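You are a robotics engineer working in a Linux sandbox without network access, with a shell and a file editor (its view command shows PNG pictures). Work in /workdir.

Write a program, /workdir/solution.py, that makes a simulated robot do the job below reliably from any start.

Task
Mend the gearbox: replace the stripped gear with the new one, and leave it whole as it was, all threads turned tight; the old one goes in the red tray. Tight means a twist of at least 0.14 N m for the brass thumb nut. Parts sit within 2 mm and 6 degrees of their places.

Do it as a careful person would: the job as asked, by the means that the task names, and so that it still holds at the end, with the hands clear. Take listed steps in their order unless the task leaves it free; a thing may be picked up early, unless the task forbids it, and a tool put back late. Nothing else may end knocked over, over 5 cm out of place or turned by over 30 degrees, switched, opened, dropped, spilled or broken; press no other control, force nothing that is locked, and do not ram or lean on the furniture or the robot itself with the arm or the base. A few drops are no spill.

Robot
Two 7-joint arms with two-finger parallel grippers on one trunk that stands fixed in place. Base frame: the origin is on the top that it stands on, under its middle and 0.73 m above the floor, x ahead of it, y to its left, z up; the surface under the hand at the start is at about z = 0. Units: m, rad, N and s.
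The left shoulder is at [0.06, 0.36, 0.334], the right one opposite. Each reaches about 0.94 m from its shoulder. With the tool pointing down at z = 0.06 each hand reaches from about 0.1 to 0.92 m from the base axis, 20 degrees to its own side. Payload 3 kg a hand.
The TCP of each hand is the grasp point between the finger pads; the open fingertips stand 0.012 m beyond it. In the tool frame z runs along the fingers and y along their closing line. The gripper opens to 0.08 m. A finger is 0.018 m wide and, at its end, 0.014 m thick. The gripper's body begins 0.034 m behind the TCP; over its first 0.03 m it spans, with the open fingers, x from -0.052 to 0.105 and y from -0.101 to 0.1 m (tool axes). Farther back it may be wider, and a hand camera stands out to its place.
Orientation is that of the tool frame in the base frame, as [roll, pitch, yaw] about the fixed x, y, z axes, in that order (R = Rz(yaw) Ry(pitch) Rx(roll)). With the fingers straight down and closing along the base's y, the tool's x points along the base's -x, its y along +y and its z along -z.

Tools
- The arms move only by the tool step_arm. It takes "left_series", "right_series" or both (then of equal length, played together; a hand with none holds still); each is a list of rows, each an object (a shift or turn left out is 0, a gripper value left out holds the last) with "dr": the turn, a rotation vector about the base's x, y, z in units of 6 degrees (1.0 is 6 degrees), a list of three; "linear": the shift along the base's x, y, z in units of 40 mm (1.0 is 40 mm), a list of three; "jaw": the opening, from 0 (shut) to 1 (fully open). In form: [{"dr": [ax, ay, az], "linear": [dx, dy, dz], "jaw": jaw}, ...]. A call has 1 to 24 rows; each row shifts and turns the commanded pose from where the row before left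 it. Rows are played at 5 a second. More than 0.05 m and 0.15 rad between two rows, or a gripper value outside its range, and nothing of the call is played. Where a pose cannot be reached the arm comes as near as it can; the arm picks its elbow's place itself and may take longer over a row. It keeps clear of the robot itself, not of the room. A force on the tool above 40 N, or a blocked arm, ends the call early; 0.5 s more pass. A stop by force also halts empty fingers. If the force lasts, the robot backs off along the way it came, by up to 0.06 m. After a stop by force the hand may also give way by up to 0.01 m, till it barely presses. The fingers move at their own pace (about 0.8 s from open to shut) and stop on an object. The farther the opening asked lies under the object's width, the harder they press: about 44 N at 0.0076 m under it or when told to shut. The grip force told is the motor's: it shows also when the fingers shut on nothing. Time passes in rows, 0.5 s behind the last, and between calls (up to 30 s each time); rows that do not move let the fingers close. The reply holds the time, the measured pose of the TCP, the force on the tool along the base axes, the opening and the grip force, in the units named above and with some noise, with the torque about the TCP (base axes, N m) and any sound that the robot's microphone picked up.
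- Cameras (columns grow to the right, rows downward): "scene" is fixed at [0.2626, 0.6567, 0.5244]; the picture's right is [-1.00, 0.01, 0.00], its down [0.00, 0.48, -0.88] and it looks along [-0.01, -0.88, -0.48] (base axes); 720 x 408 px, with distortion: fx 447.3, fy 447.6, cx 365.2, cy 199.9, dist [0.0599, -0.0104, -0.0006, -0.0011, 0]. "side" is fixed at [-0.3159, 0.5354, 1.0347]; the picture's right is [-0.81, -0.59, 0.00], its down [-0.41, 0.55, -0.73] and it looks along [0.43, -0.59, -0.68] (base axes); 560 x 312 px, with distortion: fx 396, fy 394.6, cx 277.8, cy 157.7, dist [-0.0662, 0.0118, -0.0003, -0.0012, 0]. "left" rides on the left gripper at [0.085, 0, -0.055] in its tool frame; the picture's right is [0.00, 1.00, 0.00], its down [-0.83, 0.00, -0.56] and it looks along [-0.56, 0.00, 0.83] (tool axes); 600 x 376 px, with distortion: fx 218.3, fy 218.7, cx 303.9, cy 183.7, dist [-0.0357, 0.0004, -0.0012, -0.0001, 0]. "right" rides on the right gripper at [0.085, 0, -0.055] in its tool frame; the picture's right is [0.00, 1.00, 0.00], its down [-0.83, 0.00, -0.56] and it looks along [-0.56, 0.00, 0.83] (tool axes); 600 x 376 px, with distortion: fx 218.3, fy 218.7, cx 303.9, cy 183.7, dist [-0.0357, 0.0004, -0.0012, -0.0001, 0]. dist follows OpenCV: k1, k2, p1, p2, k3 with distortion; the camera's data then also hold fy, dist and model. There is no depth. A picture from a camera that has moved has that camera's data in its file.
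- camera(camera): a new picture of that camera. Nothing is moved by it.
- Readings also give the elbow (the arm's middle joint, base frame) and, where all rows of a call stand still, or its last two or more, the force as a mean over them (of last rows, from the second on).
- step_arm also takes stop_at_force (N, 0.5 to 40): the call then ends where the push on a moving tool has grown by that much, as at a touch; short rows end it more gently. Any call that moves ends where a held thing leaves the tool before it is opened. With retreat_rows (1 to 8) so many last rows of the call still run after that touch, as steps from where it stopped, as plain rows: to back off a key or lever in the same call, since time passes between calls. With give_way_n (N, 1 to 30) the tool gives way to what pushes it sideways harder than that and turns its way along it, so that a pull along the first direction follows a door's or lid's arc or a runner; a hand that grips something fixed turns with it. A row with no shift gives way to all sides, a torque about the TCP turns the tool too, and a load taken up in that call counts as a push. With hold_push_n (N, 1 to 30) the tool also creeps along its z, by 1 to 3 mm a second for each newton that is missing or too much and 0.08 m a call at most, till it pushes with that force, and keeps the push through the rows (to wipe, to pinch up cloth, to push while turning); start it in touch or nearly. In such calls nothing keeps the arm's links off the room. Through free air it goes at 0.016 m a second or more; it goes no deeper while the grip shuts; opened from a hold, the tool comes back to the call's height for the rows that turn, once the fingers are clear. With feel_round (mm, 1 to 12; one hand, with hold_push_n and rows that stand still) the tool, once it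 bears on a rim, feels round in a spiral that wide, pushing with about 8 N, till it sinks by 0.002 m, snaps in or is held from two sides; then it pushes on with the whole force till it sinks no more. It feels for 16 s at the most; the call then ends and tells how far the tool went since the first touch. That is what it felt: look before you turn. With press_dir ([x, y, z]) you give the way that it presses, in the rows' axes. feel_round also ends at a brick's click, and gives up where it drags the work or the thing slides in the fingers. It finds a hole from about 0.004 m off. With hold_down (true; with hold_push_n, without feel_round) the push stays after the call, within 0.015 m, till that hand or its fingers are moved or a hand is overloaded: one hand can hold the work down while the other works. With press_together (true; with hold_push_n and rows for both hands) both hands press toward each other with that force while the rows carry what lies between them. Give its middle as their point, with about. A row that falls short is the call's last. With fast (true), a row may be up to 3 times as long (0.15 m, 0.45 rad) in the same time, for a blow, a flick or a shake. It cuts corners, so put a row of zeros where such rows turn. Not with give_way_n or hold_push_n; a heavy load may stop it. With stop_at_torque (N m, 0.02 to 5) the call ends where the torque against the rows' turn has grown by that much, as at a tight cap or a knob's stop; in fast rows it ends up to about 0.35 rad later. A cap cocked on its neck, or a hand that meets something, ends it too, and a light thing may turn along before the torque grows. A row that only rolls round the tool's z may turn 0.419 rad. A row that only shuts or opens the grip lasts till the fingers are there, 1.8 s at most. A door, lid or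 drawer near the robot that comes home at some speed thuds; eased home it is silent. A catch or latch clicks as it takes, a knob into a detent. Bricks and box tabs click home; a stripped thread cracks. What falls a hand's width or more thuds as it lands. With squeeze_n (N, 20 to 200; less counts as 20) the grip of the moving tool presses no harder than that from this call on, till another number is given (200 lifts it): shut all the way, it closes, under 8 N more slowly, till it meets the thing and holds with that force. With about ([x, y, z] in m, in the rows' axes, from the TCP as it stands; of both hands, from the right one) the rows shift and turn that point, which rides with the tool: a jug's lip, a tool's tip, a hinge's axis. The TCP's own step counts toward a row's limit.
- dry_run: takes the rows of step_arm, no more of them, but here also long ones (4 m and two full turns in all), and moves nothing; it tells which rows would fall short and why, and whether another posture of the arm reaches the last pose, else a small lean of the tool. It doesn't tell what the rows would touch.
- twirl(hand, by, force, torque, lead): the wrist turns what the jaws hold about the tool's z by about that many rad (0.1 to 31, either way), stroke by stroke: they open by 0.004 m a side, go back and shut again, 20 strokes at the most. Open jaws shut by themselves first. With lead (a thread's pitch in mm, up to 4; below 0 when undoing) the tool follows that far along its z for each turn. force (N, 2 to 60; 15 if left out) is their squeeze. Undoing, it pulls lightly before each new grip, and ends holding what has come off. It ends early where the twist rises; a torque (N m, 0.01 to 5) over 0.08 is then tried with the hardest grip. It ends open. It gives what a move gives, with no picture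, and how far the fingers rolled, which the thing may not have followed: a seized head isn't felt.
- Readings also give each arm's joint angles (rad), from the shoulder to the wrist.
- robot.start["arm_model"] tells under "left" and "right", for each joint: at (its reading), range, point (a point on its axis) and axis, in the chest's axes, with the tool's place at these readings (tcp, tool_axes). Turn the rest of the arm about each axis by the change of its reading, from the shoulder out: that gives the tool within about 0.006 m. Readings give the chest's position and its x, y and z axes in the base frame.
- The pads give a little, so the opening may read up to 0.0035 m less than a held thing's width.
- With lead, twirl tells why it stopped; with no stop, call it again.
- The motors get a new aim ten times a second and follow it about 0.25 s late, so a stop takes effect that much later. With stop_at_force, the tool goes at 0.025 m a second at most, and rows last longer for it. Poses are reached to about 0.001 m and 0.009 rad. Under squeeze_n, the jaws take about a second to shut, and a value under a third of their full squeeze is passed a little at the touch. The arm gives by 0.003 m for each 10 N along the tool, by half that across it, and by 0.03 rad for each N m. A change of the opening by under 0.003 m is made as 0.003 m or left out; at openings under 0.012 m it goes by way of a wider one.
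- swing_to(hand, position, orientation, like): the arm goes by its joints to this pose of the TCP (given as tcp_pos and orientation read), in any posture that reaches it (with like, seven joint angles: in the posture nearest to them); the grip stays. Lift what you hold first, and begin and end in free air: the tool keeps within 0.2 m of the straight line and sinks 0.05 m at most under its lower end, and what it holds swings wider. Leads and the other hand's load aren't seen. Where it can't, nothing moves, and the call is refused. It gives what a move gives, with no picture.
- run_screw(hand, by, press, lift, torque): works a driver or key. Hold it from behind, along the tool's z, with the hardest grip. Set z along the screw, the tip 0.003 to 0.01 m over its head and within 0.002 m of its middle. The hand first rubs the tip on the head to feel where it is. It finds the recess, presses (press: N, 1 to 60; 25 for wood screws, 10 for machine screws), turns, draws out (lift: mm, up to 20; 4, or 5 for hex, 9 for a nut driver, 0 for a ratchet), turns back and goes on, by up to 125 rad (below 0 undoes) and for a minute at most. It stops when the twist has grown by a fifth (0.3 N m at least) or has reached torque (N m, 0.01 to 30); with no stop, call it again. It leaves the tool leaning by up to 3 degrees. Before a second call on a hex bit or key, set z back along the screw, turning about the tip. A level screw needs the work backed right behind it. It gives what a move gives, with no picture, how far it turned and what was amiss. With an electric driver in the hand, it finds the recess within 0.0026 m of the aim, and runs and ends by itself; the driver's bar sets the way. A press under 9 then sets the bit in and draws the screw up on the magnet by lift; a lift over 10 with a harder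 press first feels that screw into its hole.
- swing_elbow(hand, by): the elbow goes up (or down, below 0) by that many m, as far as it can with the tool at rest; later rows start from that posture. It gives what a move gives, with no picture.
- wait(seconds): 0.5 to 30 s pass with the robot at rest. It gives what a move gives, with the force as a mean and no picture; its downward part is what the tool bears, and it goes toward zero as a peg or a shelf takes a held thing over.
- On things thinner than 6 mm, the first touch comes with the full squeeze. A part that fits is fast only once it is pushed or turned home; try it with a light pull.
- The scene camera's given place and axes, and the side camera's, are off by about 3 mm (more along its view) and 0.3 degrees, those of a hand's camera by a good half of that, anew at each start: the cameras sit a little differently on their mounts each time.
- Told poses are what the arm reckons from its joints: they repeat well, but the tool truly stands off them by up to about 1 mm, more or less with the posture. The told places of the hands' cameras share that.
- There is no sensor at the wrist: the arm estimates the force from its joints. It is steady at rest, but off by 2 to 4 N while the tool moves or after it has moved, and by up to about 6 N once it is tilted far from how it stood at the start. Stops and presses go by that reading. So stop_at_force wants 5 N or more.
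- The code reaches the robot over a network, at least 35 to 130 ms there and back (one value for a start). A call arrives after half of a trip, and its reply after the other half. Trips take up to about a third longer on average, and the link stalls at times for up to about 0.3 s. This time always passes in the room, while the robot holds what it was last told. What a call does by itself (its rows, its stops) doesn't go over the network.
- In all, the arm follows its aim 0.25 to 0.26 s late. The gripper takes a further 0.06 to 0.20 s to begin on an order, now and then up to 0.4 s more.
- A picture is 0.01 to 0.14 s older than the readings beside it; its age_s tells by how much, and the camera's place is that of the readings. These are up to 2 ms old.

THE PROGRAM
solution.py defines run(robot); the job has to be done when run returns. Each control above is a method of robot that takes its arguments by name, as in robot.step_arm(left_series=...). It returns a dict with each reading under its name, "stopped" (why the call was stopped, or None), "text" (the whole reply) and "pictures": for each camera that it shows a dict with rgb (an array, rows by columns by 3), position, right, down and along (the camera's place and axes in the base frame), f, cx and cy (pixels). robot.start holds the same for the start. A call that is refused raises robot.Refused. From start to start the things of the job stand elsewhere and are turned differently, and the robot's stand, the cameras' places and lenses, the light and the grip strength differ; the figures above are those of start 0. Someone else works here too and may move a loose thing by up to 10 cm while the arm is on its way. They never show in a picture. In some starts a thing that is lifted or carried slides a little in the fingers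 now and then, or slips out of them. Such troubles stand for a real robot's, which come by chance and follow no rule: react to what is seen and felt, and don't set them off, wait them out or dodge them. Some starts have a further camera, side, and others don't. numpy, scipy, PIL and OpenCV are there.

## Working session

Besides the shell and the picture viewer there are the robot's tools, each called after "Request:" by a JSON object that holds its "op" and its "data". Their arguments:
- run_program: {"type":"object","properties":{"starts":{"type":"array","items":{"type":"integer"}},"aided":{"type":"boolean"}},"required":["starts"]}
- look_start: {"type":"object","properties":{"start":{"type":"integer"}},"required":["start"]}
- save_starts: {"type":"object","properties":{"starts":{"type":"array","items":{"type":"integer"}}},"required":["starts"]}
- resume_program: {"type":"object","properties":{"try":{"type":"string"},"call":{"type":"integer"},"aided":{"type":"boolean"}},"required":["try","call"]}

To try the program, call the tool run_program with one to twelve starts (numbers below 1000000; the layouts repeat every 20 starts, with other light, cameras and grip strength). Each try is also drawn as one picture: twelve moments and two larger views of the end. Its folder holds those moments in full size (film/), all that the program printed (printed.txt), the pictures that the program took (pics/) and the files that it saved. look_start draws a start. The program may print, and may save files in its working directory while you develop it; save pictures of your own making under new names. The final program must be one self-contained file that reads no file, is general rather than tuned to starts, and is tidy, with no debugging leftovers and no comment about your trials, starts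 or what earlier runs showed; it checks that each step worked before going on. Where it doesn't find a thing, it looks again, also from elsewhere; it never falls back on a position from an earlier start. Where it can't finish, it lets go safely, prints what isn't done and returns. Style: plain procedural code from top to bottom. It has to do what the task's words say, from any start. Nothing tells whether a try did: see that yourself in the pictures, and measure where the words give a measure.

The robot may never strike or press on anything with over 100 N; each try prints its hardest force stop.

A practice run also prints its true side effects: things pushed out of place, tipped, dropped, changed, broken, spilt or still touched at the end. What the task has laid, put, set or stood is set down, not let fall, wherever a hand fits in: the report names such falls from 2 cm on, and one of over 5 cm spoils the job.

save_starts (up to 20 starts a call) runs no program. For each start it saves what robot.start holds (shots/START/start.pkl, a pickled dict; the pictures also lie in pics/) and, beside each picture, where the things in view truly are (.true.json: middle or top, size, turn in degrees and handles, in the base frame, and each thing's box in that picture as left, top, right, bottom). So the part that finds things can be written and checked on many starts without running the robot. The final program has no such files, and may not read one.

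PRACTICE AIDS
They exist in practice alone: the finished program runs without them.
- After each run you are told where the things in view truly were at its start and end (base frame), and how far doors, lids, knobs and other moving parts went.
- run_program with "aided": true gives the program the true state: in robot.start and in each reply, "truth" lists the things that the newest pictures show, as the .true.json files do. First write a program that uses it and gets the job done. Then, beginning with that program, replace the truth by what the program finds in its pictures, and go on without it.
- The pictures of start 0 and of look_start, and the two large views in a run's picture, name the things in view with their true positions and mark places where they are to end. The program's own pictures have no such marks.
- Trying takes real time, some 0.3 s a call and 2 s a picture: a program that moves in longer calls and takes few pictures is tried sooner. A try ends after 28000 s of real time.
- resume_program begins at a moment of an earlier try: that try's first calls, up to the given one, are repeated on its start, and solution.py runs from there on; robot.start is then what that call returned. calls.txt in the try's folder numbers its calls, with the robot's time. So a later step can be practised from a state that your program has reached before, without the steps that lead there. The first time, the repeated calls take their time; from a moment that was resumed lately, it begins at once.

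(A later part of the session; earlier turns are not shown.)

```bash
cd /workdir && ls && wc -l src/*.py && cat mk.sh && cat src/a_shapes.py
```

```text
bak
brief.sh
crop.py
dev
ed.py
lg.sh
mk.sh
mkres.py
mont.py
off.py
pics
runs
shots
sm.py
solution.py
src
start0
tab.py
tg.py
  202 src/a_shapes.py
  354 src/b_sight.py
  267 src/c_motion.py
  707 src/d_job.py
   86 src/z_debug.py
 1616 total
#!/bin/bash
cd /workdir; cat src/a_shapes.py src/b_sight.py src/c_motion.py src/d_job.py > solution.py
for f in "$@"; do cat src/$f.py >> solution.py; done
python3 -c "import runpy; runpy.run_path('solution.py')" && wc -l solution.py
"""Mends the gearbox: knob, nuts and lid come off, the gears are swapped, and all goes back on.

Things are found by colour and then measured by fitting their outlines to the edges in the pictures
of the hand cameras. Places are 4x4 frames in metres; the sizes of shapes are given in millimetres.
"""
from types import SimpleNamespace

import cv2
import numpy as np
from scipy.ndimage import distance_transform_edt, uniform_filter1d
from scipy.spatial.transform import Rotation

MM = 0.001
UP = np.array([0.0, 0.0, 1.0])
DOWN = np.diag([-1.0, 1.0, -1.0])

# What the program knows as it goes along; filled in by run().
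S = SimpleNamespace()


class Setback(Exception):
    """A step did not work out."""


# ---------------------------------------------------------------- frames

def turn(vector):
    return Rotation.from_rotvec(vector).as_matrix()


def frame(at=(0, 0, 0), rotation=np.eye(3)):
    T = np.eye(4)
    T[:3, :3], T[:3, 3] = rotation, at
    return T


def apply(T, points):
    return np.asarray(points) @ T[:3, :3].T + T[:3, 3]


def raised(T, height):
    return frame(height * UP) @ T


def nudged(T, step, axes=np.eye(3)):
    """T shifted by step[:3] and turned about its own origin by step[3:], along the given axes."""
    return frame(T[:3, 3] + axes @ step[:3], turn(axes @ step[3:]) @ T[:3, :3])


def unit(v):
    return v / np.maximum(np.linalg.norm(v, axis=-1, keepdims=True), 1e-12)


def wrap(angle):
    return (angle + np.pi) % (2 * np.pi) - np.pi


def heading(rotation):
    """The part of a rotation that is about the vertical."""
    _, _, z, w = Rotation.from_matrix(rotation).as_quat()
    return wrap(2 * np.arctan2(z, w))


def tilt_of(T):
    return np.arccos(np.clip(T[2, 2], -1, 1))


def tool_at(at, yaw, lean=0.0):
    """A tool pose with the fingers down; a lean above 0 lifts the camera's side."""
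    return frame(at, turn(yaw * UP) @ turn([0, lean, 0]) @ DOWN)


# ---------------------------------------------------------------- shapes

def ring(radius, sides=32, at=(0, 0)):
    angles = np.arange(sides) * 2 * np.pi / sides
    return np.column_stack([np.cos(angles), np.sin(angles)]) * radius + at


def oblong(x0, x1, y0, y1, radius=0):
    if not radius:
        return np.array([[x1, y1], [x0, y1], [x0, y0], [x1, y0]], float)
    centres = oblong(x0 + radius, x1 - radius, y0 + radius, y1 - radius)
    return np.array([centre + radius * np.array([np.cos(a), np.sin(a)])
                     for k, centre in enumerate(centres)
                     for a in (k + np.linspace(0, 1, 5)) * np.pi / 2])


def lug(centre, degrees, length):
    angles = np.linspace(-np.pi / 2, np.pi / 2, 11)
    points = np.vstack([8 * np.column_stack([np.cos(angles), np.sin(angles)]),
                        [[-length, 8], [-length, -8]]])
    return points @ turn(np.radians(degrees) * UP)[:2, :2].T + centre


def solid(low, z0, z1, high=None, rims=("sharp", "sharp"), sides=True):
    """A convex prism with points along its edges.

    A "sharp" rim shows wherever it faces the camera, a "round" one only as a silhouette, and None
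    not at all. An edge point holds its place, its direction, the normals of its two faces, a place
    just outside the solid, and whether it is sharp.
    """
    A = np.column_stack([low, np.full(len(low), z0)]) * MM
    B = np.column_stack([low if high is None else high, np.full(len(low), z1)]) * MM
    A2, B2 = np.roll(A, -1, 0), np.roll(B, -1, 0)
    normals = unit(np.cross(A2 - A, B - A))
    edges = []
    for k, normal in enumerate(normals):
        for a, b, other, style, inward in ((A[k], A2[k], -UP, rims[0], UP),
                                           (B[k], B2[k], UP, rims[1], -UP),
                                           (A[k], B[k], normals[k - 1], sides and "sharp", 0 * UP)):
            count = max(1, round(np.linalg.norm(b - a) / 0.002)) if style else 0
            for share in np.arange(count) + 0.5:
                p = a + share / count * (b - a)
                edges.append([*p, *unit(b - a), *normal, *other,
                              *(p + 0.0003 * normal + 0.0002 * inward),
                              style == "sharp" and normal @ other < 0.8])
    return SimpleNamespace(normals=np.vstack([normals, UP, -UP]), corners=np.vstack([A, B]),
                           offsets=np.r_[(normals * A).sum(1), z1 * MM, -z0 * MM],
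                           edges=np.array(edges).reshape(-1, 16))


def bulk(low, z0, z1, high=None):
    """A solid that only hides things and stands in the way."""
    return solid(low, z0, z1, high, rims=(None, None), sides=False)


def hole(radius, z, at=(0, 0), facing=1):
    """The rim of a hole in a level face."""
    A = np.column_stack([ring(radius, 12, at), np.full(12, z)]) * MM
    B = np.roll(A, -1, 0)
    middle, face = (A + B) / 2, np.tile(facing * UP, (12, 1))
    edges = np.column_stack([middle, unit(B - A), face, face, middle + 0.0002 * face, np.ones(12)])
    return SimpleNamespace(normals=UP[None], corners=A, offsets=np.array([-1.0]), edges=edges)


def fingers(opening):
    half = opening / MM / 2
    shape = []
    for side in (1, -1):
        tip, low, high = (oblong(-x, x, *sorted((side * (half + a), side * (half + b))))
                          for x, a, b in ((10, -0.5, 16), (12, 8, 42), (10.5, 1, 18)))
        shape += [bulk(tip, -9, 13), bulk(low, -40, -5, high)]
    return shape


# The gearbox's frame lies under its spindle, level with the table, with y toward the motor.
BOARD = 0.009
PLANK = bulk(oblong(-86, 106, -336, 326), 0, 9)
STUDS = ((56, 12), (-36, -40))
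CASE = oblong(-20, 36, -36, 26, 5)
LUGS = [lug(STUDS[0], 0, 22), lug(STUDS[1], 201.8, 21.5)]
STAND = ([solid(oblong(-55, 70, -60, 140), 9, 15.7), solid(CASE, 43, 66)]
         + [solid(outline, 58.3, 66) for outline in LUGS]
         + [solid(ring(2.6, 12), 86, 99.4, rims=(None, "round"))]
         + [solid(ring(3, 12, at), 69, 78, rims=(None, "round")) for at in STUDS]
         + [bulk(oblong(-14, 46, 38, 56), 20, 88), bulk(oblong(-30, 62, 56, 140), 20, 100),
            bulk(oblong(4, 28, 60, 140), 100, 112), bulk(oblong(-40, 72, 140, 150), 9, 112),
            bulk(oblong(10, 22, 150, 190), 50, 65)])
LID = ([solid(outline, 0, 3) for outline in [CASE] + LUGS]
       + [solid(ring(12), 3, 21, rims=(None, "sharp")), hole(2.95, 21)]
       + [hole(3.4, 3, at) for at in STUDS])
NUT = [solid(ring(10.7), 2.5, 14), solid(ring(6, 24), 0, 2.4, rims=("sharp", None)),
       hole(3, 14), hole(3, 0, facing=-1)]
KNOB = [solid(ring(7.5), 0, 19, rims=("sharp", None)),
        solid(ring(10.5), 20, 24, rims=("round", "round"))]
GEAR = [solid(ring(13.9), 0, 11), solid(ring(6.95, 24), 11, 32, rims=(None, "sharp")),
        hole(2.65, 32), hole(2.65, 0, facing=-1)]

# Colours: the logarithms of red over green and of blue over green, and the spread of each.
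GREEN = ((-0.38, -0.90), (0.15, 0.40))
BRASS = ((0.24, -1.05), (0.15, 0.32))
BEIGE = ((-0.02, -0.13), (0.07, 0.16))
WHITE = ((-0.04, 0.06), (0.09, 0.13))
BROWN = ((0.57, -0.33), (0.14, 0.16))
BLUE = ((-0.34, 0.38), (0.20, 0.22))
RED = ((1.00, -0.02), (0.35, 0.40))


def part(shape, colour, seat, middle, size, grip, waist, entry, steady):
    """A part's looks and handling, from millimetres.

    seat: its place on the gearbox; middle, size: the centre and radius of its bulk; grip: the height
    of the TCP over its base in a square grip; waist: the height at which to take it at a slant;
    entry: how far above its seat it meets its pin; steady: the tilt (rad) from which it rights itself.
    """
    return SimpleNamespace(shape=shape, colour=colour, seat=frame(np.array(seat) * MM),
                           middle=np.array(middle) * MM, size=size * MM, grip=grip * MM,
                           waist=waist * MM, entry=entry * MM, steady=steady,
                           corners=np.vstack([s.corners for s in shape]))


PARTS = {
    "knob": part(KNOB, GREEN, (0, 0, 91), (0, 0, 14), 11, 18, 19, 10.5, 0.3),
    "first nut": part(NUT, BRASS, (*STUDS[0], 69), (0, 0, 8), 10, 14.5, 13, 9.5, 0.6),
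    "second nut": part(NUT, BRASS, (*STUDS[1], 69), (0, 0, 8), 10, 14.5, 13, 9.5, 0.6),
    "lid": part(LID, BEIGE, (0, 0, 66), (7, -4, 5), 30, 20, 15, 16, 0.6),
    "old gear": part(GEAR, BROWN, (0, 0, 51), (0, 0, 11), 14, 31, 24, 50, 0.6),
    "new gear": part(GEAR, WHITE, (0, 0, 51), (0, 0, 11), 14, 31, 24, 50, 0.6),
}
```

```bash
cd /workdir && cat src/b_sight.py
```

```text
# ---------------------------------------------------------------- pictures

def look():
    """A picture by the working hand's camera. The hand's body, at its lower edge, counts as white."""
    picture = S.robot.camera(camera=S.hand)["pictures"][S.hand]
    axes = np.column_stack([picture["right"], picture["down"], picture["along"]])
    rgb = picture["rgb"].astype(np.float32)
    soft = cv2.GaussianBlur(rgb, (0, 0), 0.8) + 4
    tint = np.log(soft[..., [0, 2]] / soft[..., [1]])
    third = tint.shape[1] // 3
    S.whites[S.hand].append(np.median(tint[-14:-2, third:-third], axis=(0, 1)))
    return SimpleNamespace(
        light=cv2.GaussianBlur((rgb / 255) ** 1.5, (0, 0), 0.6),
        tint=np.maximum(tint - np.median(S.whites[S.hand], axis=0), -1.15), likeness={},
        camera=frame(picture["position"], Rotation.from_matrix(axes).as_matrix()),
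        focal=np.array([picture["f"], picture["fy"]]), dist=picture["dist"],
        centre=np.array([picture["cx"], picture["cy"]]),
        hand=S.hand, tool=measured(), fingers=fingers(opening()))


def eye(view):
    """The camera's frame, corrected for how it sits on its mount."""
    return nudged(view.camera, S.mount[view.hand], view.camera[:3, :3])


def project(view, points):
    q = apply(np.linalg.inv(eye(view)), points)
    depth = np.maximum(q[..., 2], 1e-3)
    x, y = q[..., 0] / depth, q[..., 1] / depth
    k1, k2, p1, p2, k3 = view.dist
    r2 = np.minimum(x * x + y * y, 4.0)
    scale = 1 + r2 * (k1 + r2 * (k2 + r2 * k3))
    return np.stack([x * scale + 2 * p1 * x * y + p2 * (r2 + 2 * x * x),
                     y * scale + 2 * p2 * x * y + p1 * (r2 + 2 * y * y)], -1) * view.focal + view.centre


def in_picture(view, pixels):
    """Whether pixels lie in the picture and above the strip that shows the hand's own body."""
    height, width = view.tint.shape[:2]
    return ((pixels > 5) & (pixels < (width - 6, 0.87 * height))).all(-1)


def hides(body, T, points, origin):
    """Which points a solid at T hides from the origin."""
    inverse = np.linalg.inv(T)
    a = apply(inverse, points) @ body.normals.T - body.offsets
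    b = body.normals @ apply(inverse, origin) - body.offsets
    share = a / np.where(a == b, 1, a - b)
    enter = np.where((a > 0) & (b <= 0), share, 0).max(1)
    leave = np.where((a <= 0) & (b > 0), share, 1).min(1)
    return ~((a > 0) & (b > 0)).any(1) & (enter < leave)


# ---------------------------------------------------------------- fitting outlines

def outline(view, pieces, blockers):
    """The points of the pieces' edges that show in a view, and their normals in the picture.

    A piece is a pair of a shape and its frame. Blockers are pieces that only hide.
    """
    origin = eye(view)[:3, 3]
    bodies = [(body, T) for shape, T in pieces for body in shape]
    found = []
    for owner, (body, T) in enumerate(bodies):
        sight = apply(np.linalg.inv(T), origin) - body.edges[:, :3]
        first, second = ((sight * body.edges[:, k:k + 3]).sum(1) > 0 for k in (6, 9))
        edges = body.edges[(first != second) | (first & (body.edges[:, 15] > 0))]
        found.append(np.column_stack([apply(T, edges[:, :3]), edges[:, 3:6] @ T[:3, :3].T,
                                      apply(T, edges[:, 12:15]), np.full(len(edges), owner)]))
    found = np.vstack(found)
    found = found[in_picture(view, project(view, found[:, :3]))]
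    bodies += [(body, T) for shape, T in [*blockers, (view.fingers, view.tool)] for body in shape]
    for owner, (body, T) in enumerate(bodies):
        found = found[~hides(body, T, found[:, 6:9], origin) | (found[:, 9] == owner)]
    points = found[:, :3]
    along = unit(project(view, points + 1e-4 * found[:, 3:6]) - project(view, points))
    return points, np.column_stack([-along[:, 1], along[:, 0]])


def contrast(change):
    red, green, blue = np.moveaxis(change, -1, 0)
    return np.sqrt(change.mean(-1) ** 2 + 4 * (red - green) ** 2 + 2.25 * (blue - green) ** 2) / 1.5


def nearest_edges(view, pixels, normals, reach):
    """For each pixel, how far along its normal the likeliest edge lies, and how clear that is."""
    steps = np.arange(-reach - 3, reach + 3.01, 0.5)
    profile = 0
    for aside in (-1, 0, 1):
        starts = pixels + aside * normals[:, ::-1] * (1, -1)
        at = (starts[:, None] + steps[:, None] * normals[:, None]).astype(np.float32)
        profile = profile + cv2.remap(view.light, at[..., 0], at[..., 1], cv2.INTER_CUBIC,
                                      borderMode=cv2.BORDER_REPLICATE) / 3
    level = uniform_filter1d(profile, 15, axis=1, mode="nearest")[:, 1:-1] + 0.01
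    change, steps, each = profile[:, 2:] - profile[:, :-2], steps[1:-1], np.arange(len(pixels))
    size = contrast(change / level)
    inner = size[:, 4:-4]
    peak = (inner >= size[:, 3:-5]) & (inner > size[:, 5:-3])
    k = np.argmax(peak * np.sqrt(inner) * np.exp(-0.85 * (steps[4:-4] / reach) ** 2), 1) + 4
    found = peak[each, k - 4]
    size = contrast(change / level[each, k][:, None])
    k += np.argmax([size[each, k + j] for j in range(-2, 3)], 0) - 2
    before, top, after = size[each, k - 1], size[each, k], size[each, k + 1]
    fine = np.clip(0.25 * (before - after) / np.minimum(before - 2 * top + after, -1e-9), -0.5, 0.5)
    return found * (steps[k] + fine), found * np.clip((top - 0.02) / 0.08, 0, 1)


def locate(views, pieces, T, spread, blockers=(), axes=np.eye(3), reaches=(6, 4, 3, 2, 2),
           calibrate=False):
    """Fits pieces that ride on the frame T to the edges in the views.

    spread tells how far T may be off, in shift and turn along the axes. With calibrate the camera's
    seat on the hand is fitted too. Returns the better T and the share of the outline that was found.
    """
    hand = views[0].hand
    spread = np.maximum([*spread, *([0.002] * 3 + [0.004] * 3 if calibrate else [])], 1e-7)
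    x = np.zeros(len(spread))

    def place(x):
        if calibrate:
            S.mount[hand] = x[6:]
        return nudged(T, x[:6], axes)

    def misses(x):
        now = place(x)
        return np.concatenate([(project(view, apply(now, points)) * normals).sum(1) - target
                               for view, points, normals, target in seen])

    for reach in reaches:
        now, seen, trust = place(x), [], []
        for view in views:
            points, normals = outline(view, [(shape, now @ at) for shape, at in pieces], blockers)
            if len(points):
                pixels = project(view, points)
                offsets, clarity = nearest_edges(view, pixels, normals, reach)
                seen.append((view, apply(np.linalg.inv(now), points), normals,
                             (pixels * normals).sum(1) + offsets))
                trust += list(clarity)
        if len(trust) < 12:
            return T, 0.0
        miss, step = misses(x), 0 * x
        slopes = np.column_stack([(misses(x + 1e-6 * e) - miss) / 1e-6 for e in np.eye(len(x))])
        for power in (1, 1, 2, 2, 2, 2):
            weighted = slopes.T * (trust / (1 + (4 * (miss + slopes @ step) / reach) ** 2) ** power)
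            step = np.linalg.solve(weighted @ slopes + np.diag(spread ** -2),
                                   -weighted @ miss - x / spread ** 2)
        x = x + step
    return place(x), np.mean(trust * (np.abs(miss + slopes @ step) < 0.8))


def gearbox(but=None):
    """The pieces of the gearbox as it now stands, in its own frame."""
    return [(STAND, frame())] + [(PARTS[name].shape, raised(PARTS[name].seat, height))
                                 for name, height in S.fitted.items() if name != but]


def surroundings(but=None):
    """The pieces of all that is known to stand about."""
    return ([(shape, S.box @ at) for shape, at in gearbox(but)]
            + [(PARTS[name].shape, T) for name, T in S.loose.items() if name != but])


def in_hand(view):
    return [(PARTS[S.held].shape, view.tool @ S.grip)] if S.held else []


def locate_part(views, name, T, spread, **options):
    blockers = surroundings(name) + (in_hand(views[0]) if name != S.held else [])
    return locate(views, [(PARTS[name].shape, frame())], T, spread, blockers, **options)


# ---------------------------------------------------------------- finding by colour

# A map of the table as seen from above.
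CELL = 0.002
MAP = np.stack(np.meshgrid(np.arange(0.0, 0.66, CELL), np.arange(-0.7, 0.7, CELL), indexing="ij"), -1)


def likeness(view, colour):
    if colour not in view.likeness:
        distance = (((view.tint - colour[0]) / colour[1]) ** 2).sum(-1)
        view.likeness[colour] = np.exp(-0.5 * distance).astype(np.float32)
    return view.likeness[colour]


def within(points, x0, x1, y0, y1):
    return ((points > (x0 * MM, y0 * MM)) & (points < (x1 * MM, y1 * MM))).all(-1)


def plate_pattern(points):
    """Where the stand's plate shows, and where it must not."""
    plate = within(points, -55, 70, -60, 140)
    covered = within(points, -22, 38, -38, 140) | within(points, -30, 62, 45, 140)
    return plate & ~covered, covered | (within(points, -70, 85, -75, 130) & ~plate)


def tray_pattern(points):
    tray = within(points, -60, 60, -50, 50)
    return tray, within(points, -80, 80, -70, 70) & ~tray


def find_pattern(views, colour, height, pattern):
    """The likeliest places of a level pattern of one colour: (score, frame), best first."""
    points = np.dstack([MAP, np.full(MAP.shape[:2], height)])
    total, count = 0, 0
    for view in views:
        pixels = project(view, points).astype(np.float32)
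        shown = in_picture(view, pixels)
        total = total + shown * cv2.remap(likeness(view, colour), pixels, None, cv2.INTER_LINEAR)
        count = count + shown
    plan = (total / np.maximum(count, 1)).astype(np.float32)
    grid = (np.moveaxis(np.mgrid[-85:86, -85:86], 0, -1)) * CELL
    rotations = [turn(yaw * UP) for yaw in np.radians(np.arange(0, 360, 6))]
    scores = []
    for rotation in rotations:
        inside, outside = pattern(grid @ rotation[:2, :2])
        kernel = (inside / inside.sum() - outside / outside.sum()).astype(np.float32)
        scores.append(cv2.filter2D(plan, -1, kernel, borderType=cv2.BORDER_CONSTANT))
    score, which, places = np.max(scores, 0), np.argmax(scores, 0), []
    for _ in range(12):
        best = np.unravel_index(score.argmax(), score.shape)
        places.append((score[best], frame([*MAP[best], 0], rotations[which[best]])))
        score[np.linalg.norm(MAP - MAP[best], axis=-1) < 0.035] = 0
    return places


def on_twin(name, points):
    """Which points lie on another part of the same colour, whose place is known."""
    known = {**S.loose, **{other: seat_of(other) for other in S.fitted}}
    taken = np.zeros(points.shape[:-1], bool)
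    for other, T in known.items():
        if other != name and PARTS[other].colour == PARTS[name].colour:
            taken |= np.linalg.norm(points - apply(T, PARTS[other].middle), axis=-1) < 0.016
    return taken


def blobs(views, name, around=None):
    """Places where at least two views show a patch of the part's colour and size, best first."""
    part = PARTS[name]
    places = MAP[::2, ::2].reshape(-1, 2)
    if around is not None:
        places = places[np.linalg.norm(places - around[:2], axis=1) < 0.11]
    points = np.vstack([np.column_stack([places, np.full(len(places), z)])
                        for z in np.arange(0.008, 0.125, 0.008)])
    scores = []
    for view in views:
        sums = cv2.integral(likeness(view, part.colour))
        pixels = project(view, points)
        radius = part.size * view.focal[0] / np.linalg.norm(points - view.camera[:3, 3], axis=1)
        patches = []
        for share in (0.7, 1.4, 2.2):
            (x0, y0), (x1, y1) = (np.clip(np.round(pixels + 0.5 + side * share * radius[:, None]), 0,
                                          view.tint.shape[1::-1]).astype(int).T for side in (-1, 1))
            patches.append((sums[y1, x1] + sums[y0, x0] - sums[y0, x1] - sums[y1, x0],
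                            (x1 - x0) * (y1 - y0)))
        (core, core_area), (near, near_area), (wide, wide_area) = patches
        score = core / np.maximum(core_area, 1) - 1.5 * (wide - near) / np.maximum(wide_area - near_area, 1)
        scores.append(score * in_picture(view, pixels))
    score = np.sort(scores, 0)[-2:].mean(0) + np.sort(scores, 0)[-2]
    score *= np.where(points[:, 0] < S.back, 1, 0.5) * np.where(points[:, 2] < 0.036, 1, 0.7)
    score[on_twin(name, points)] = 0
    found = []
    while len(found) < 5 and score.max() > 0.3:
        found.append(points[score.argmax()])
        score[np.linalg.norm(points[:, :2] - found[-1][:2], axis=1) < 2 * part.size] = 0
    return found


def silhouette(view, name, T):
    """The pixels that a part at T covers, and those in a band round it."""
    mask = np.zeros(view.tint.shape[:2], np.uint8)
    for body in PARTS[name].shape:
        pixels = np.clip(project(view, apply(T, body.corners)), -1000, 2000)
        cv2.fillConvexPoly(mask, cv2.convexHull((16 * pixels).astype(np.int32)), 1, shift=4)
    return mask, cv2.dilate(mask, np.ones((13, 13), np.uint8)) - mask


def coverage(views, name, T):
    """How well the part's colour fills its silhouette at T, and only that."""
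    shares = []
    for view in views:
        like, (mask, band) = likeness(view, PARTS[name].colour), silhouette(view, name, T)
        if mask.any() and band.any():
            inside, outside = like[mask > 0], like[band > 0]
            low = np.median(outside)
            inside, outside = (np.clip((each - low) / max(np.median(inside) - low, 0.4), 0, 1)
                               for each in (inside, outside))
            shares.append(inside.sum() / (len(inside) + outside.sum()))
    return sum(shares) / len(views)


def align(views, name, T):
    """Shifts T to where the part's silhouette best stands out in its colour. Returns it and a score."""
    shifts = np.mgrid[-8:9, -8:9, -8:9].reshape(3, -1).T * 0.002
    middle, score = apply(T, PARTS[name].middle), np.zeros(len(shifts))
    for view in views:
        mask, band = silhouette(view, name, T)
        if mask.any() and band.any():
            x, y, width, height = cv2.boundingRect(mask + band)
            kernel = (mask / mask.sum() - band / band.sum())[y:y + height, x:x + width]
            response = cv2.filter2D(likeness(view, PARTS[name].colour), -1, kernel, anchor=(0, 0))
            pixels = project(view, middle + shifts) - project(view, middle) + (x, y)
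            score += cv2.remap(response, pixels[None].astype(np.float32), None, cv2.INTER_LINEAR)[0]
    return frame(shifts[score.argmax()]) @ T, score.max()


def best_first(fits):
    return sorted(fits, key=lambda fit: -fit[1])


def height_on_pin(name, T):
    """How far above its seat a part at T is, or None if it is not on its pin."""
    x, y, z = apply(np.linalg.inv(seat_of(name)), T[:3, 3])
    return z if np.hypot(x, y) < 0.0025 and -0.008 < z < PARTS[name].entry and tilt_of(T) < 0.12 else None


def recognise(views, name, centre):
    """Tries every way in which a part can lie about a centre. Returns the best pose and its merit."""
    part, heights = PARTS[name], height_map()
    yaws = [turn(yaw * UP) for yaw in np.radians(np.arange(0, 360, 12))]
    if name == "lid":
        sure, maybe = [], yaws
    else:
        sure, maybe = [np.eye(3), turn([np.pi, 0, 0])], [yaw @ turn([0, np.pi / 2, 0]) for yaw in yaws]
    sure, maybe = ([align(views, name, frame(centre - rotation @ part.middle, rotation)) for rotation in ways]
                   for ways in (sure, maybe))
    guesses = [T for T, _ in sure + best_first(maybe)[:5]]
    for T in guesses[:2]:
        corners = apply(T, part.corners)
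        guesses.append(raised(T, -(corners[:, 2] - on_map(heights, corners)).min()))
    if np.linalg.norm(centre[:2] - seat_of(name)[:2, 3]) < 2 * part.size:
        guesses += [raised(seat_of(name), height) for height in np.arange(0, part.entry, 0.004)]
    fits = []
    for T in guesses:
        T, quality = locate_part(views, name, T, [0.003] * 3 + [0.06, 0.06, 0.1], reaches=(5, 4, 3, 3, 2, 2))
        corners, height = apply(T, part.corners), height_on_pin(name, T)
        if height is None:
            doubt = min(0.15, 50 * abs((corners[:, 2] - on_map(heights, corners)).min()))
        else:
            doubt = 0.5 * (height < -0.0018)
        fits.append((T, quality + coverage(views, name, T) + 0.1 * (tilt_of(T) < 0.2) - doubt))
    return best_first(fits)[0]


def sightings(views, name, around=None):
    """The poses in which the views may show a part, and their merits, best first."""
    fits = [recognise(views, name, centre) for centre in blobs(views, name, around)]
    return best_first(fit for fit in fits if not on_twin(name, apply(fit[0], PARTS[name].middle)))


def seat_of(name):
    return S.box @ PARTS[name].seat
```

```bash
cd /workdir && cat src/c_motion.py
```

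```text
# ---------------------------------------------------------------- moving

SIDE = {"left": 1, "right": -1}
SHOULDER = {hand: np.array([0.06, 0.36 * side]) for hand, side in SIDE.items()}
WRIST_RANGE = 2.7       # how far the hand may be turned from the middle of the wrist's range
NEAR = 0.31             # with its wrist nearer to its shoulder, an arm swings the elbow far out
SKYLINE = 0.135         # whatever is carried stays above this
GAPE = 0.038            # the opening with which the jaws come down round a part


def measured():
    rotation = Rotation.from_euler("xyz", S.reading[S.hand + "_orientation"]).as_matrix()
    return frame(S.reading[S.hand + "_tcp_pos"], rotation)


def opening():
    return S.reading[S.hand + "_gripper_width"]


def twist():
    return S.reading[S.hand + "_moment"][2]


def bearing(at):
    dx, dy = at[:2] - SHOULDER[S.hand]
    return np.arctan2(dy, dx)


def reach_to(at, hand):
    return np.linalg.norm(at[..., :2] - SHOULDER[hand], axis=-1)


def middle_yaw(at):
    """The yaw of the hand that puts the wrist in the middle of its range."""
    return bearing(at) - SIDE[S.hand] * np.pi / 4


def yaw_of(T):
    middle = middle_yaw(T[:3, 3])
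    return middle + wrap(heading(T[:3, :3] @ DOWN) - middle)


def row(shift=(0, 0, 0), rotation=(0, 0, 0)):
    return {"linear": [float(v / 0.04) for v in shift],
            "dr": [float(v / np.radians(6)) for v in rotation]}


def jaw_row(width):
    return {**row(), "jaw": float(width / 0.08)}


def rows_between(A, B, step=0.045, angle=0.14):
    """Rows from one tool pose to another, turning the way that the wrist allows."""
    yaws = np.array([yaw_of(A), yaw_of(B)])
    tilts = np.array([Rotation.from_matrix(turn(-yaw * UP) @ T[:3, :3] @ DOWN).as_rotvec()
                      for yaw, T in zip(yaws, (A, B))])
    shift, tilting = B[:3, 3] - A[:3, 3], np.linalg.norm(tilts[1] - tilts[0])
    if np.linalg.norm(shift) < 0.0015 and np.abs(tilts).max() < 1e-4:
        angle = max(angle, 0.415)
    count = int(max(np.linalg.norm(shift) / step, (abs(yaws[1] - yaws[0]) + tilting) / angle)) + 1
    rotations = [turn((1 - s, s) @ yaws * UP) @ turn((1 - s, s) @ tilts)
                 for s in np.linspace(0, 1, count + 1)]
    return [row(shift / count, Rotation.from_matrix(b @ a.T).as_rotvec())
            for a, b in zip(rotations, rotations[1:])]


def check_grip():
    """Raises a setback if the held part is no longer between the fingers."""
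    if S.held and S.reading[S.hand + "_finger_force"] < 5:
        S.reading = S.robot.wait(seconds=1.5)
    if S.held and opening() < 0.008:
        name, S.held = S.held, None
        S.last[name] = measured()[:3, 3]
        raise Setback(f"the {name} slipped out of the fingers")


def play(rows, **options):
    """Plays rows with the working hand. Returns whether they were stopped."""
    for first in range(0, len(rows), 24):
        series = rows[first:first + 24]
        S.reading = S.robot.step_arm(**{S.hand + "_series": series}, **options)
        for each in series:
            step = np.r_[np.multiply(each["linear"], 0.04), np.multiply(each["dr"], np.radians(6))]
            S.aim[S.hand] = nudged(S.aim[S.hand], step)
        stopped = S.reading["stopped"]
        S.snapped |= "heard: snap" in S.reading["text"]
        if stopped:
            S.aim[S.hand] = measured()
        check_grip()
        if stopped:
            return True
    return False


def shift(by, **options):
    return play([row(by)], **options)


def glide(goal, step=0.045, **options):
    return play(rows_between(S.aim[S.hand], goal, step), **options)


def set_jaws(width, **options):
    play([jaw_row(width)], **options)


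def hand_points(width):
    """Points on the outside of the hand, in the tool's frame: fingers, body, camera and wrist."""
    half = width / 2
    blocks = [(0.010, -0.010, half, half + 0.015, 0.0125), (0.011, -0.011, half, half + 0.020, -0.008),
              (0.012, -0.012, half, half + 0.032, -0.020), (0.036, -0.036, 0, 0.103, -0.030),
              (0.036, -0.036, 0, 0.103, -0.100), (0.107, -0.054, 0, 0.032, -0.031),
              (0.107, -0.054, 0, 0.045, -0.090), (0.065, -0.065, 0, 0.065, -0.140)]
    return np.array([(x, side * y, z) for x0, x1, y0, y1, z in blocks for side in (1, -1)
                     for x in np.linspace(x0, x1, int(abs(x1 - x0) / 0.012) + 2)
                     for y in np.linspace(y0, y1, int((y1 - y0) / 0.012) + 2)])


def waypoints(start, goal):
    """The way from one pose to another, over everything that stands on the table."""
    points = hand_points(GAPE)
    if S.held:
        points = np.vstack([points, apply(S.grip, PARTS[S.held].corners)])
    safe = SKYLINE - min((points @ T[2, :3]).min() for T in (start, goal))
    return [start, raised(start, max(0, safe - start[2, 3])), raised(goal, max(0, safe - goal[2, 3])), goal]


def trust_reading():
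    """In free air: keeps the reckoned aim from drifting away from where the hand is."""
    at = measured()[:3, 3]
    S.aim[S.hand] = frame(at + np.clip(S.aim[S.hand][:3, 3] - at, -0.0004, 0.0004), S.aim[S.hand][:3, :3])


def swing(goal):
    """Goes by the joints to a pose in free air, so that the elbow ends on top. Returns whether it could."""
    angles, side, toward = S.reading[S.hand + "_joint angles"], SIDE[S.hand], bearing(goal[:3, 3])
    like = [-side * toward, angles[1], 0, angles[3], 0, angles[5], side * (yaw_of(goal) - toward)]
    try:
        S.reading = S.robot.swing_to(hand=S.hand, position=goal[:3, 3].tolist(), like=list(map(float, like)),
                                     orientation=Rotation.from_matrix(goal[:3, :3]).as_euler("xyz").tolist())
    except S.robot.Refused:
        return False
    S.aim[S.hand] = measured() if S.reading["stopped"] else goal
    check_grip()
    return not S.reading["stopped"]


def straighten():
    """If the elbow has wandered to one side, rises and swings it back to the top."""
    if abs(S.reading[S.hand + "_joint angles"][2]) > 0.5:
        top = raised(waypoints(S.aim[S.hand], S.aim[S.hand])[1], 0.03)
        glide(top)
        central = np.array([0.32, 0, max(top[2, 3], 0.2)])
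        for goal in (tool_at(top[:3, 3], yaw_of(top)), tool_at(central, middle_yaw(central))):
            glide(goal)
            if swing(goal):
                return


def travel(goal):
    """Takes the hand through free air to a pose, and feels its way on the last stretch down."""
    for _ in range(3):
        apart = np.abs(S.aim[S.hand] - goal)
        if apart[:2, 3].max() > 0.008 or apart[:3, :3].max() > 0.1:
            straighten()
            way = waypoints(S.aim[S.hand], goal)[:-1]
            legs = [rows_between(A, B) for A, B in zip(way, way[1:]) if not np.allclose(A, B, atol=1e-5)]
            if play([each for leg in legs for each in [row()] + leg][1:]):
                break
        if S.aim[S.hand][2, 3] > goal[2, 3] + 0.003:
            if glide(goal, 0.02, stop_at_force=15):
                glide(raised(S.aim[S.hand], 0.03), 0.02)
                break
        elif not np.allclose(S.aim[S.hand], goal, atol=1e-5):
            glide(goal)
        miss = np.abs(measured() - goal)
        if miss[:3, 3].max() < 0.003 and miss.max() < 0.03:
            trust_reading()
            return
        S.aim[S.hand] = measured()
    raise Setback("the hand did not get where it was sent")


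def in_reach(goal):
    """Whether the hand could travel to a pose and its arm follow."""
    way = waypoints(S.aim[S.hand], goal)
    rows = [each for A, B in zip(way, way[1:]) for each in rows_between(A, B, 0.2, 0.6)]
    try:
        return "fall short" not in S.robot.dry_run(**{S.hand + "_series": rows[:24]})["text"]
    except S.robot.Refused:
        return False


def settle(goal):
    """Works off what friction leaves of a move."""
    for _ in range(4):
        miss = goal[:3, 3] - measured()[:3, 3]
        if np.linalg.norm(miss[:2]) < 0.0007 and abs(miss[2]) < 0.0008:
            break
        shift(0.6 * miss)
    trust_reading()


def rest():
    """Takes the working hand over to its own side, and up out of the other one's way."""
    (x, y, z), side = S.aim[S.hand][:3, 3], SIDE[S.hand]
    glide(raised(S.aim[S.hand], max(0, 0.22 - z)))
    for at in ([max(x, 0.36), side * max(side * y, 0.1), max(z, 0.33)], [0.5, 0.36 * side, 0.56]):
        if not swing(tool_at(at, 0)):
            travel(tool_at(at, 0))


# ---------------------------------------------------------------- finding room

def height_map(but=None, reserved=()):
    """How high things stand on each cell of the map."""
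    heights = np.zeros(MAP.shape[:2], np.float32)
    bodies = [apply(T, body.corners) for shape, T in [([PLANK], S.board), *surroundings(but), *reserved]
              for body in shape]
    if S.tray is not None:
        bodies += [apply(S.tray, bulk(oblong(*wall), 9, 32).corners) for wall in
                   ((-61, -56, -51, 51), (56, 61, -51, 51), (-61, 61, -51, -46), (-61, 61, 46, 51))]
    for corners in sorted(bodies, key=lambda corners: corners[:, 2].max()):
        cells = np.round((corners[:, :2] - MAP[0, 0]) / CELL).astype(np.int32)
        cv2.fillConvexPoly(heights, cv2.convexHull(cells[:, ::-1].copy()), float(corners[:, 2].max()))
    return heights


def on_map(values, points):
    cells = np.round((points[..., :2] - MAP[0, 0]) / CELL).astype(int)
    return values[np.clip(cells[..., 0], 0, len(values) - 1), np.clip(cells[..., 1], 0, values.shape[1] - 1)]


def roominess(heights, poses):
    """For each tool pose: 0 where the hand would touch something, 1 if it is tight, up to 3 if free."""
    points = np.einsum("nij,pj->npi", poses[:, :3, :3], hand_points(GAPE)) + poses[:, None, :3, 3]
    room = 0
    for margin in (0.003, 0.008, 0.016):
        disc = cv2.getStructuringElement(cv2.MORPH_ELLIPSE, (2 * round(margin / CELL) + 1,) * 2)
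        leaflet = np.minimum((points[..., 0] + margin - S.back) / 0.73, 0.27)
        floor = np.maximum(on_map(cv2.dilate(heights, disc), points), leaflet)
        room = room + (points[..., 2] > floor + 0.001).all(1)
    return room


def first_in_reach(options, costs):
    """The index of the cheapest of the tool poses that the hand can reach.

    The wrist is kept from the shoulder, and from leaning toward it so far that the forearm comes low.
    """
    straighten()
    wrists = options[:, :3, 3] - 0.2 * options[:, :3, 2]
    reach = reach_to(wrists, S.hand)
    inward = reach - reach_to(options[:, :3, 3], S.hand)
    costs = costs + 8 * np.maximum(0, reach - 0.65) + 10 * np.maximum(0, inward)
    costs[(reach < NEAR) | (inward < -0.09)] = np.inf
    for _ in range(40):
        k = costs.argmin()
        if costs[k] == np.inf:
            break
        if in_reach(options[k]):
            return k
        apart = np.abs(options - options[k])
        costs[(apart[:, :3, 3].max(1) < 0.02) & (apart.max((1, 2)) < 0.2)] = np.inf
    raise Setback("there is no way to reach the place")
```

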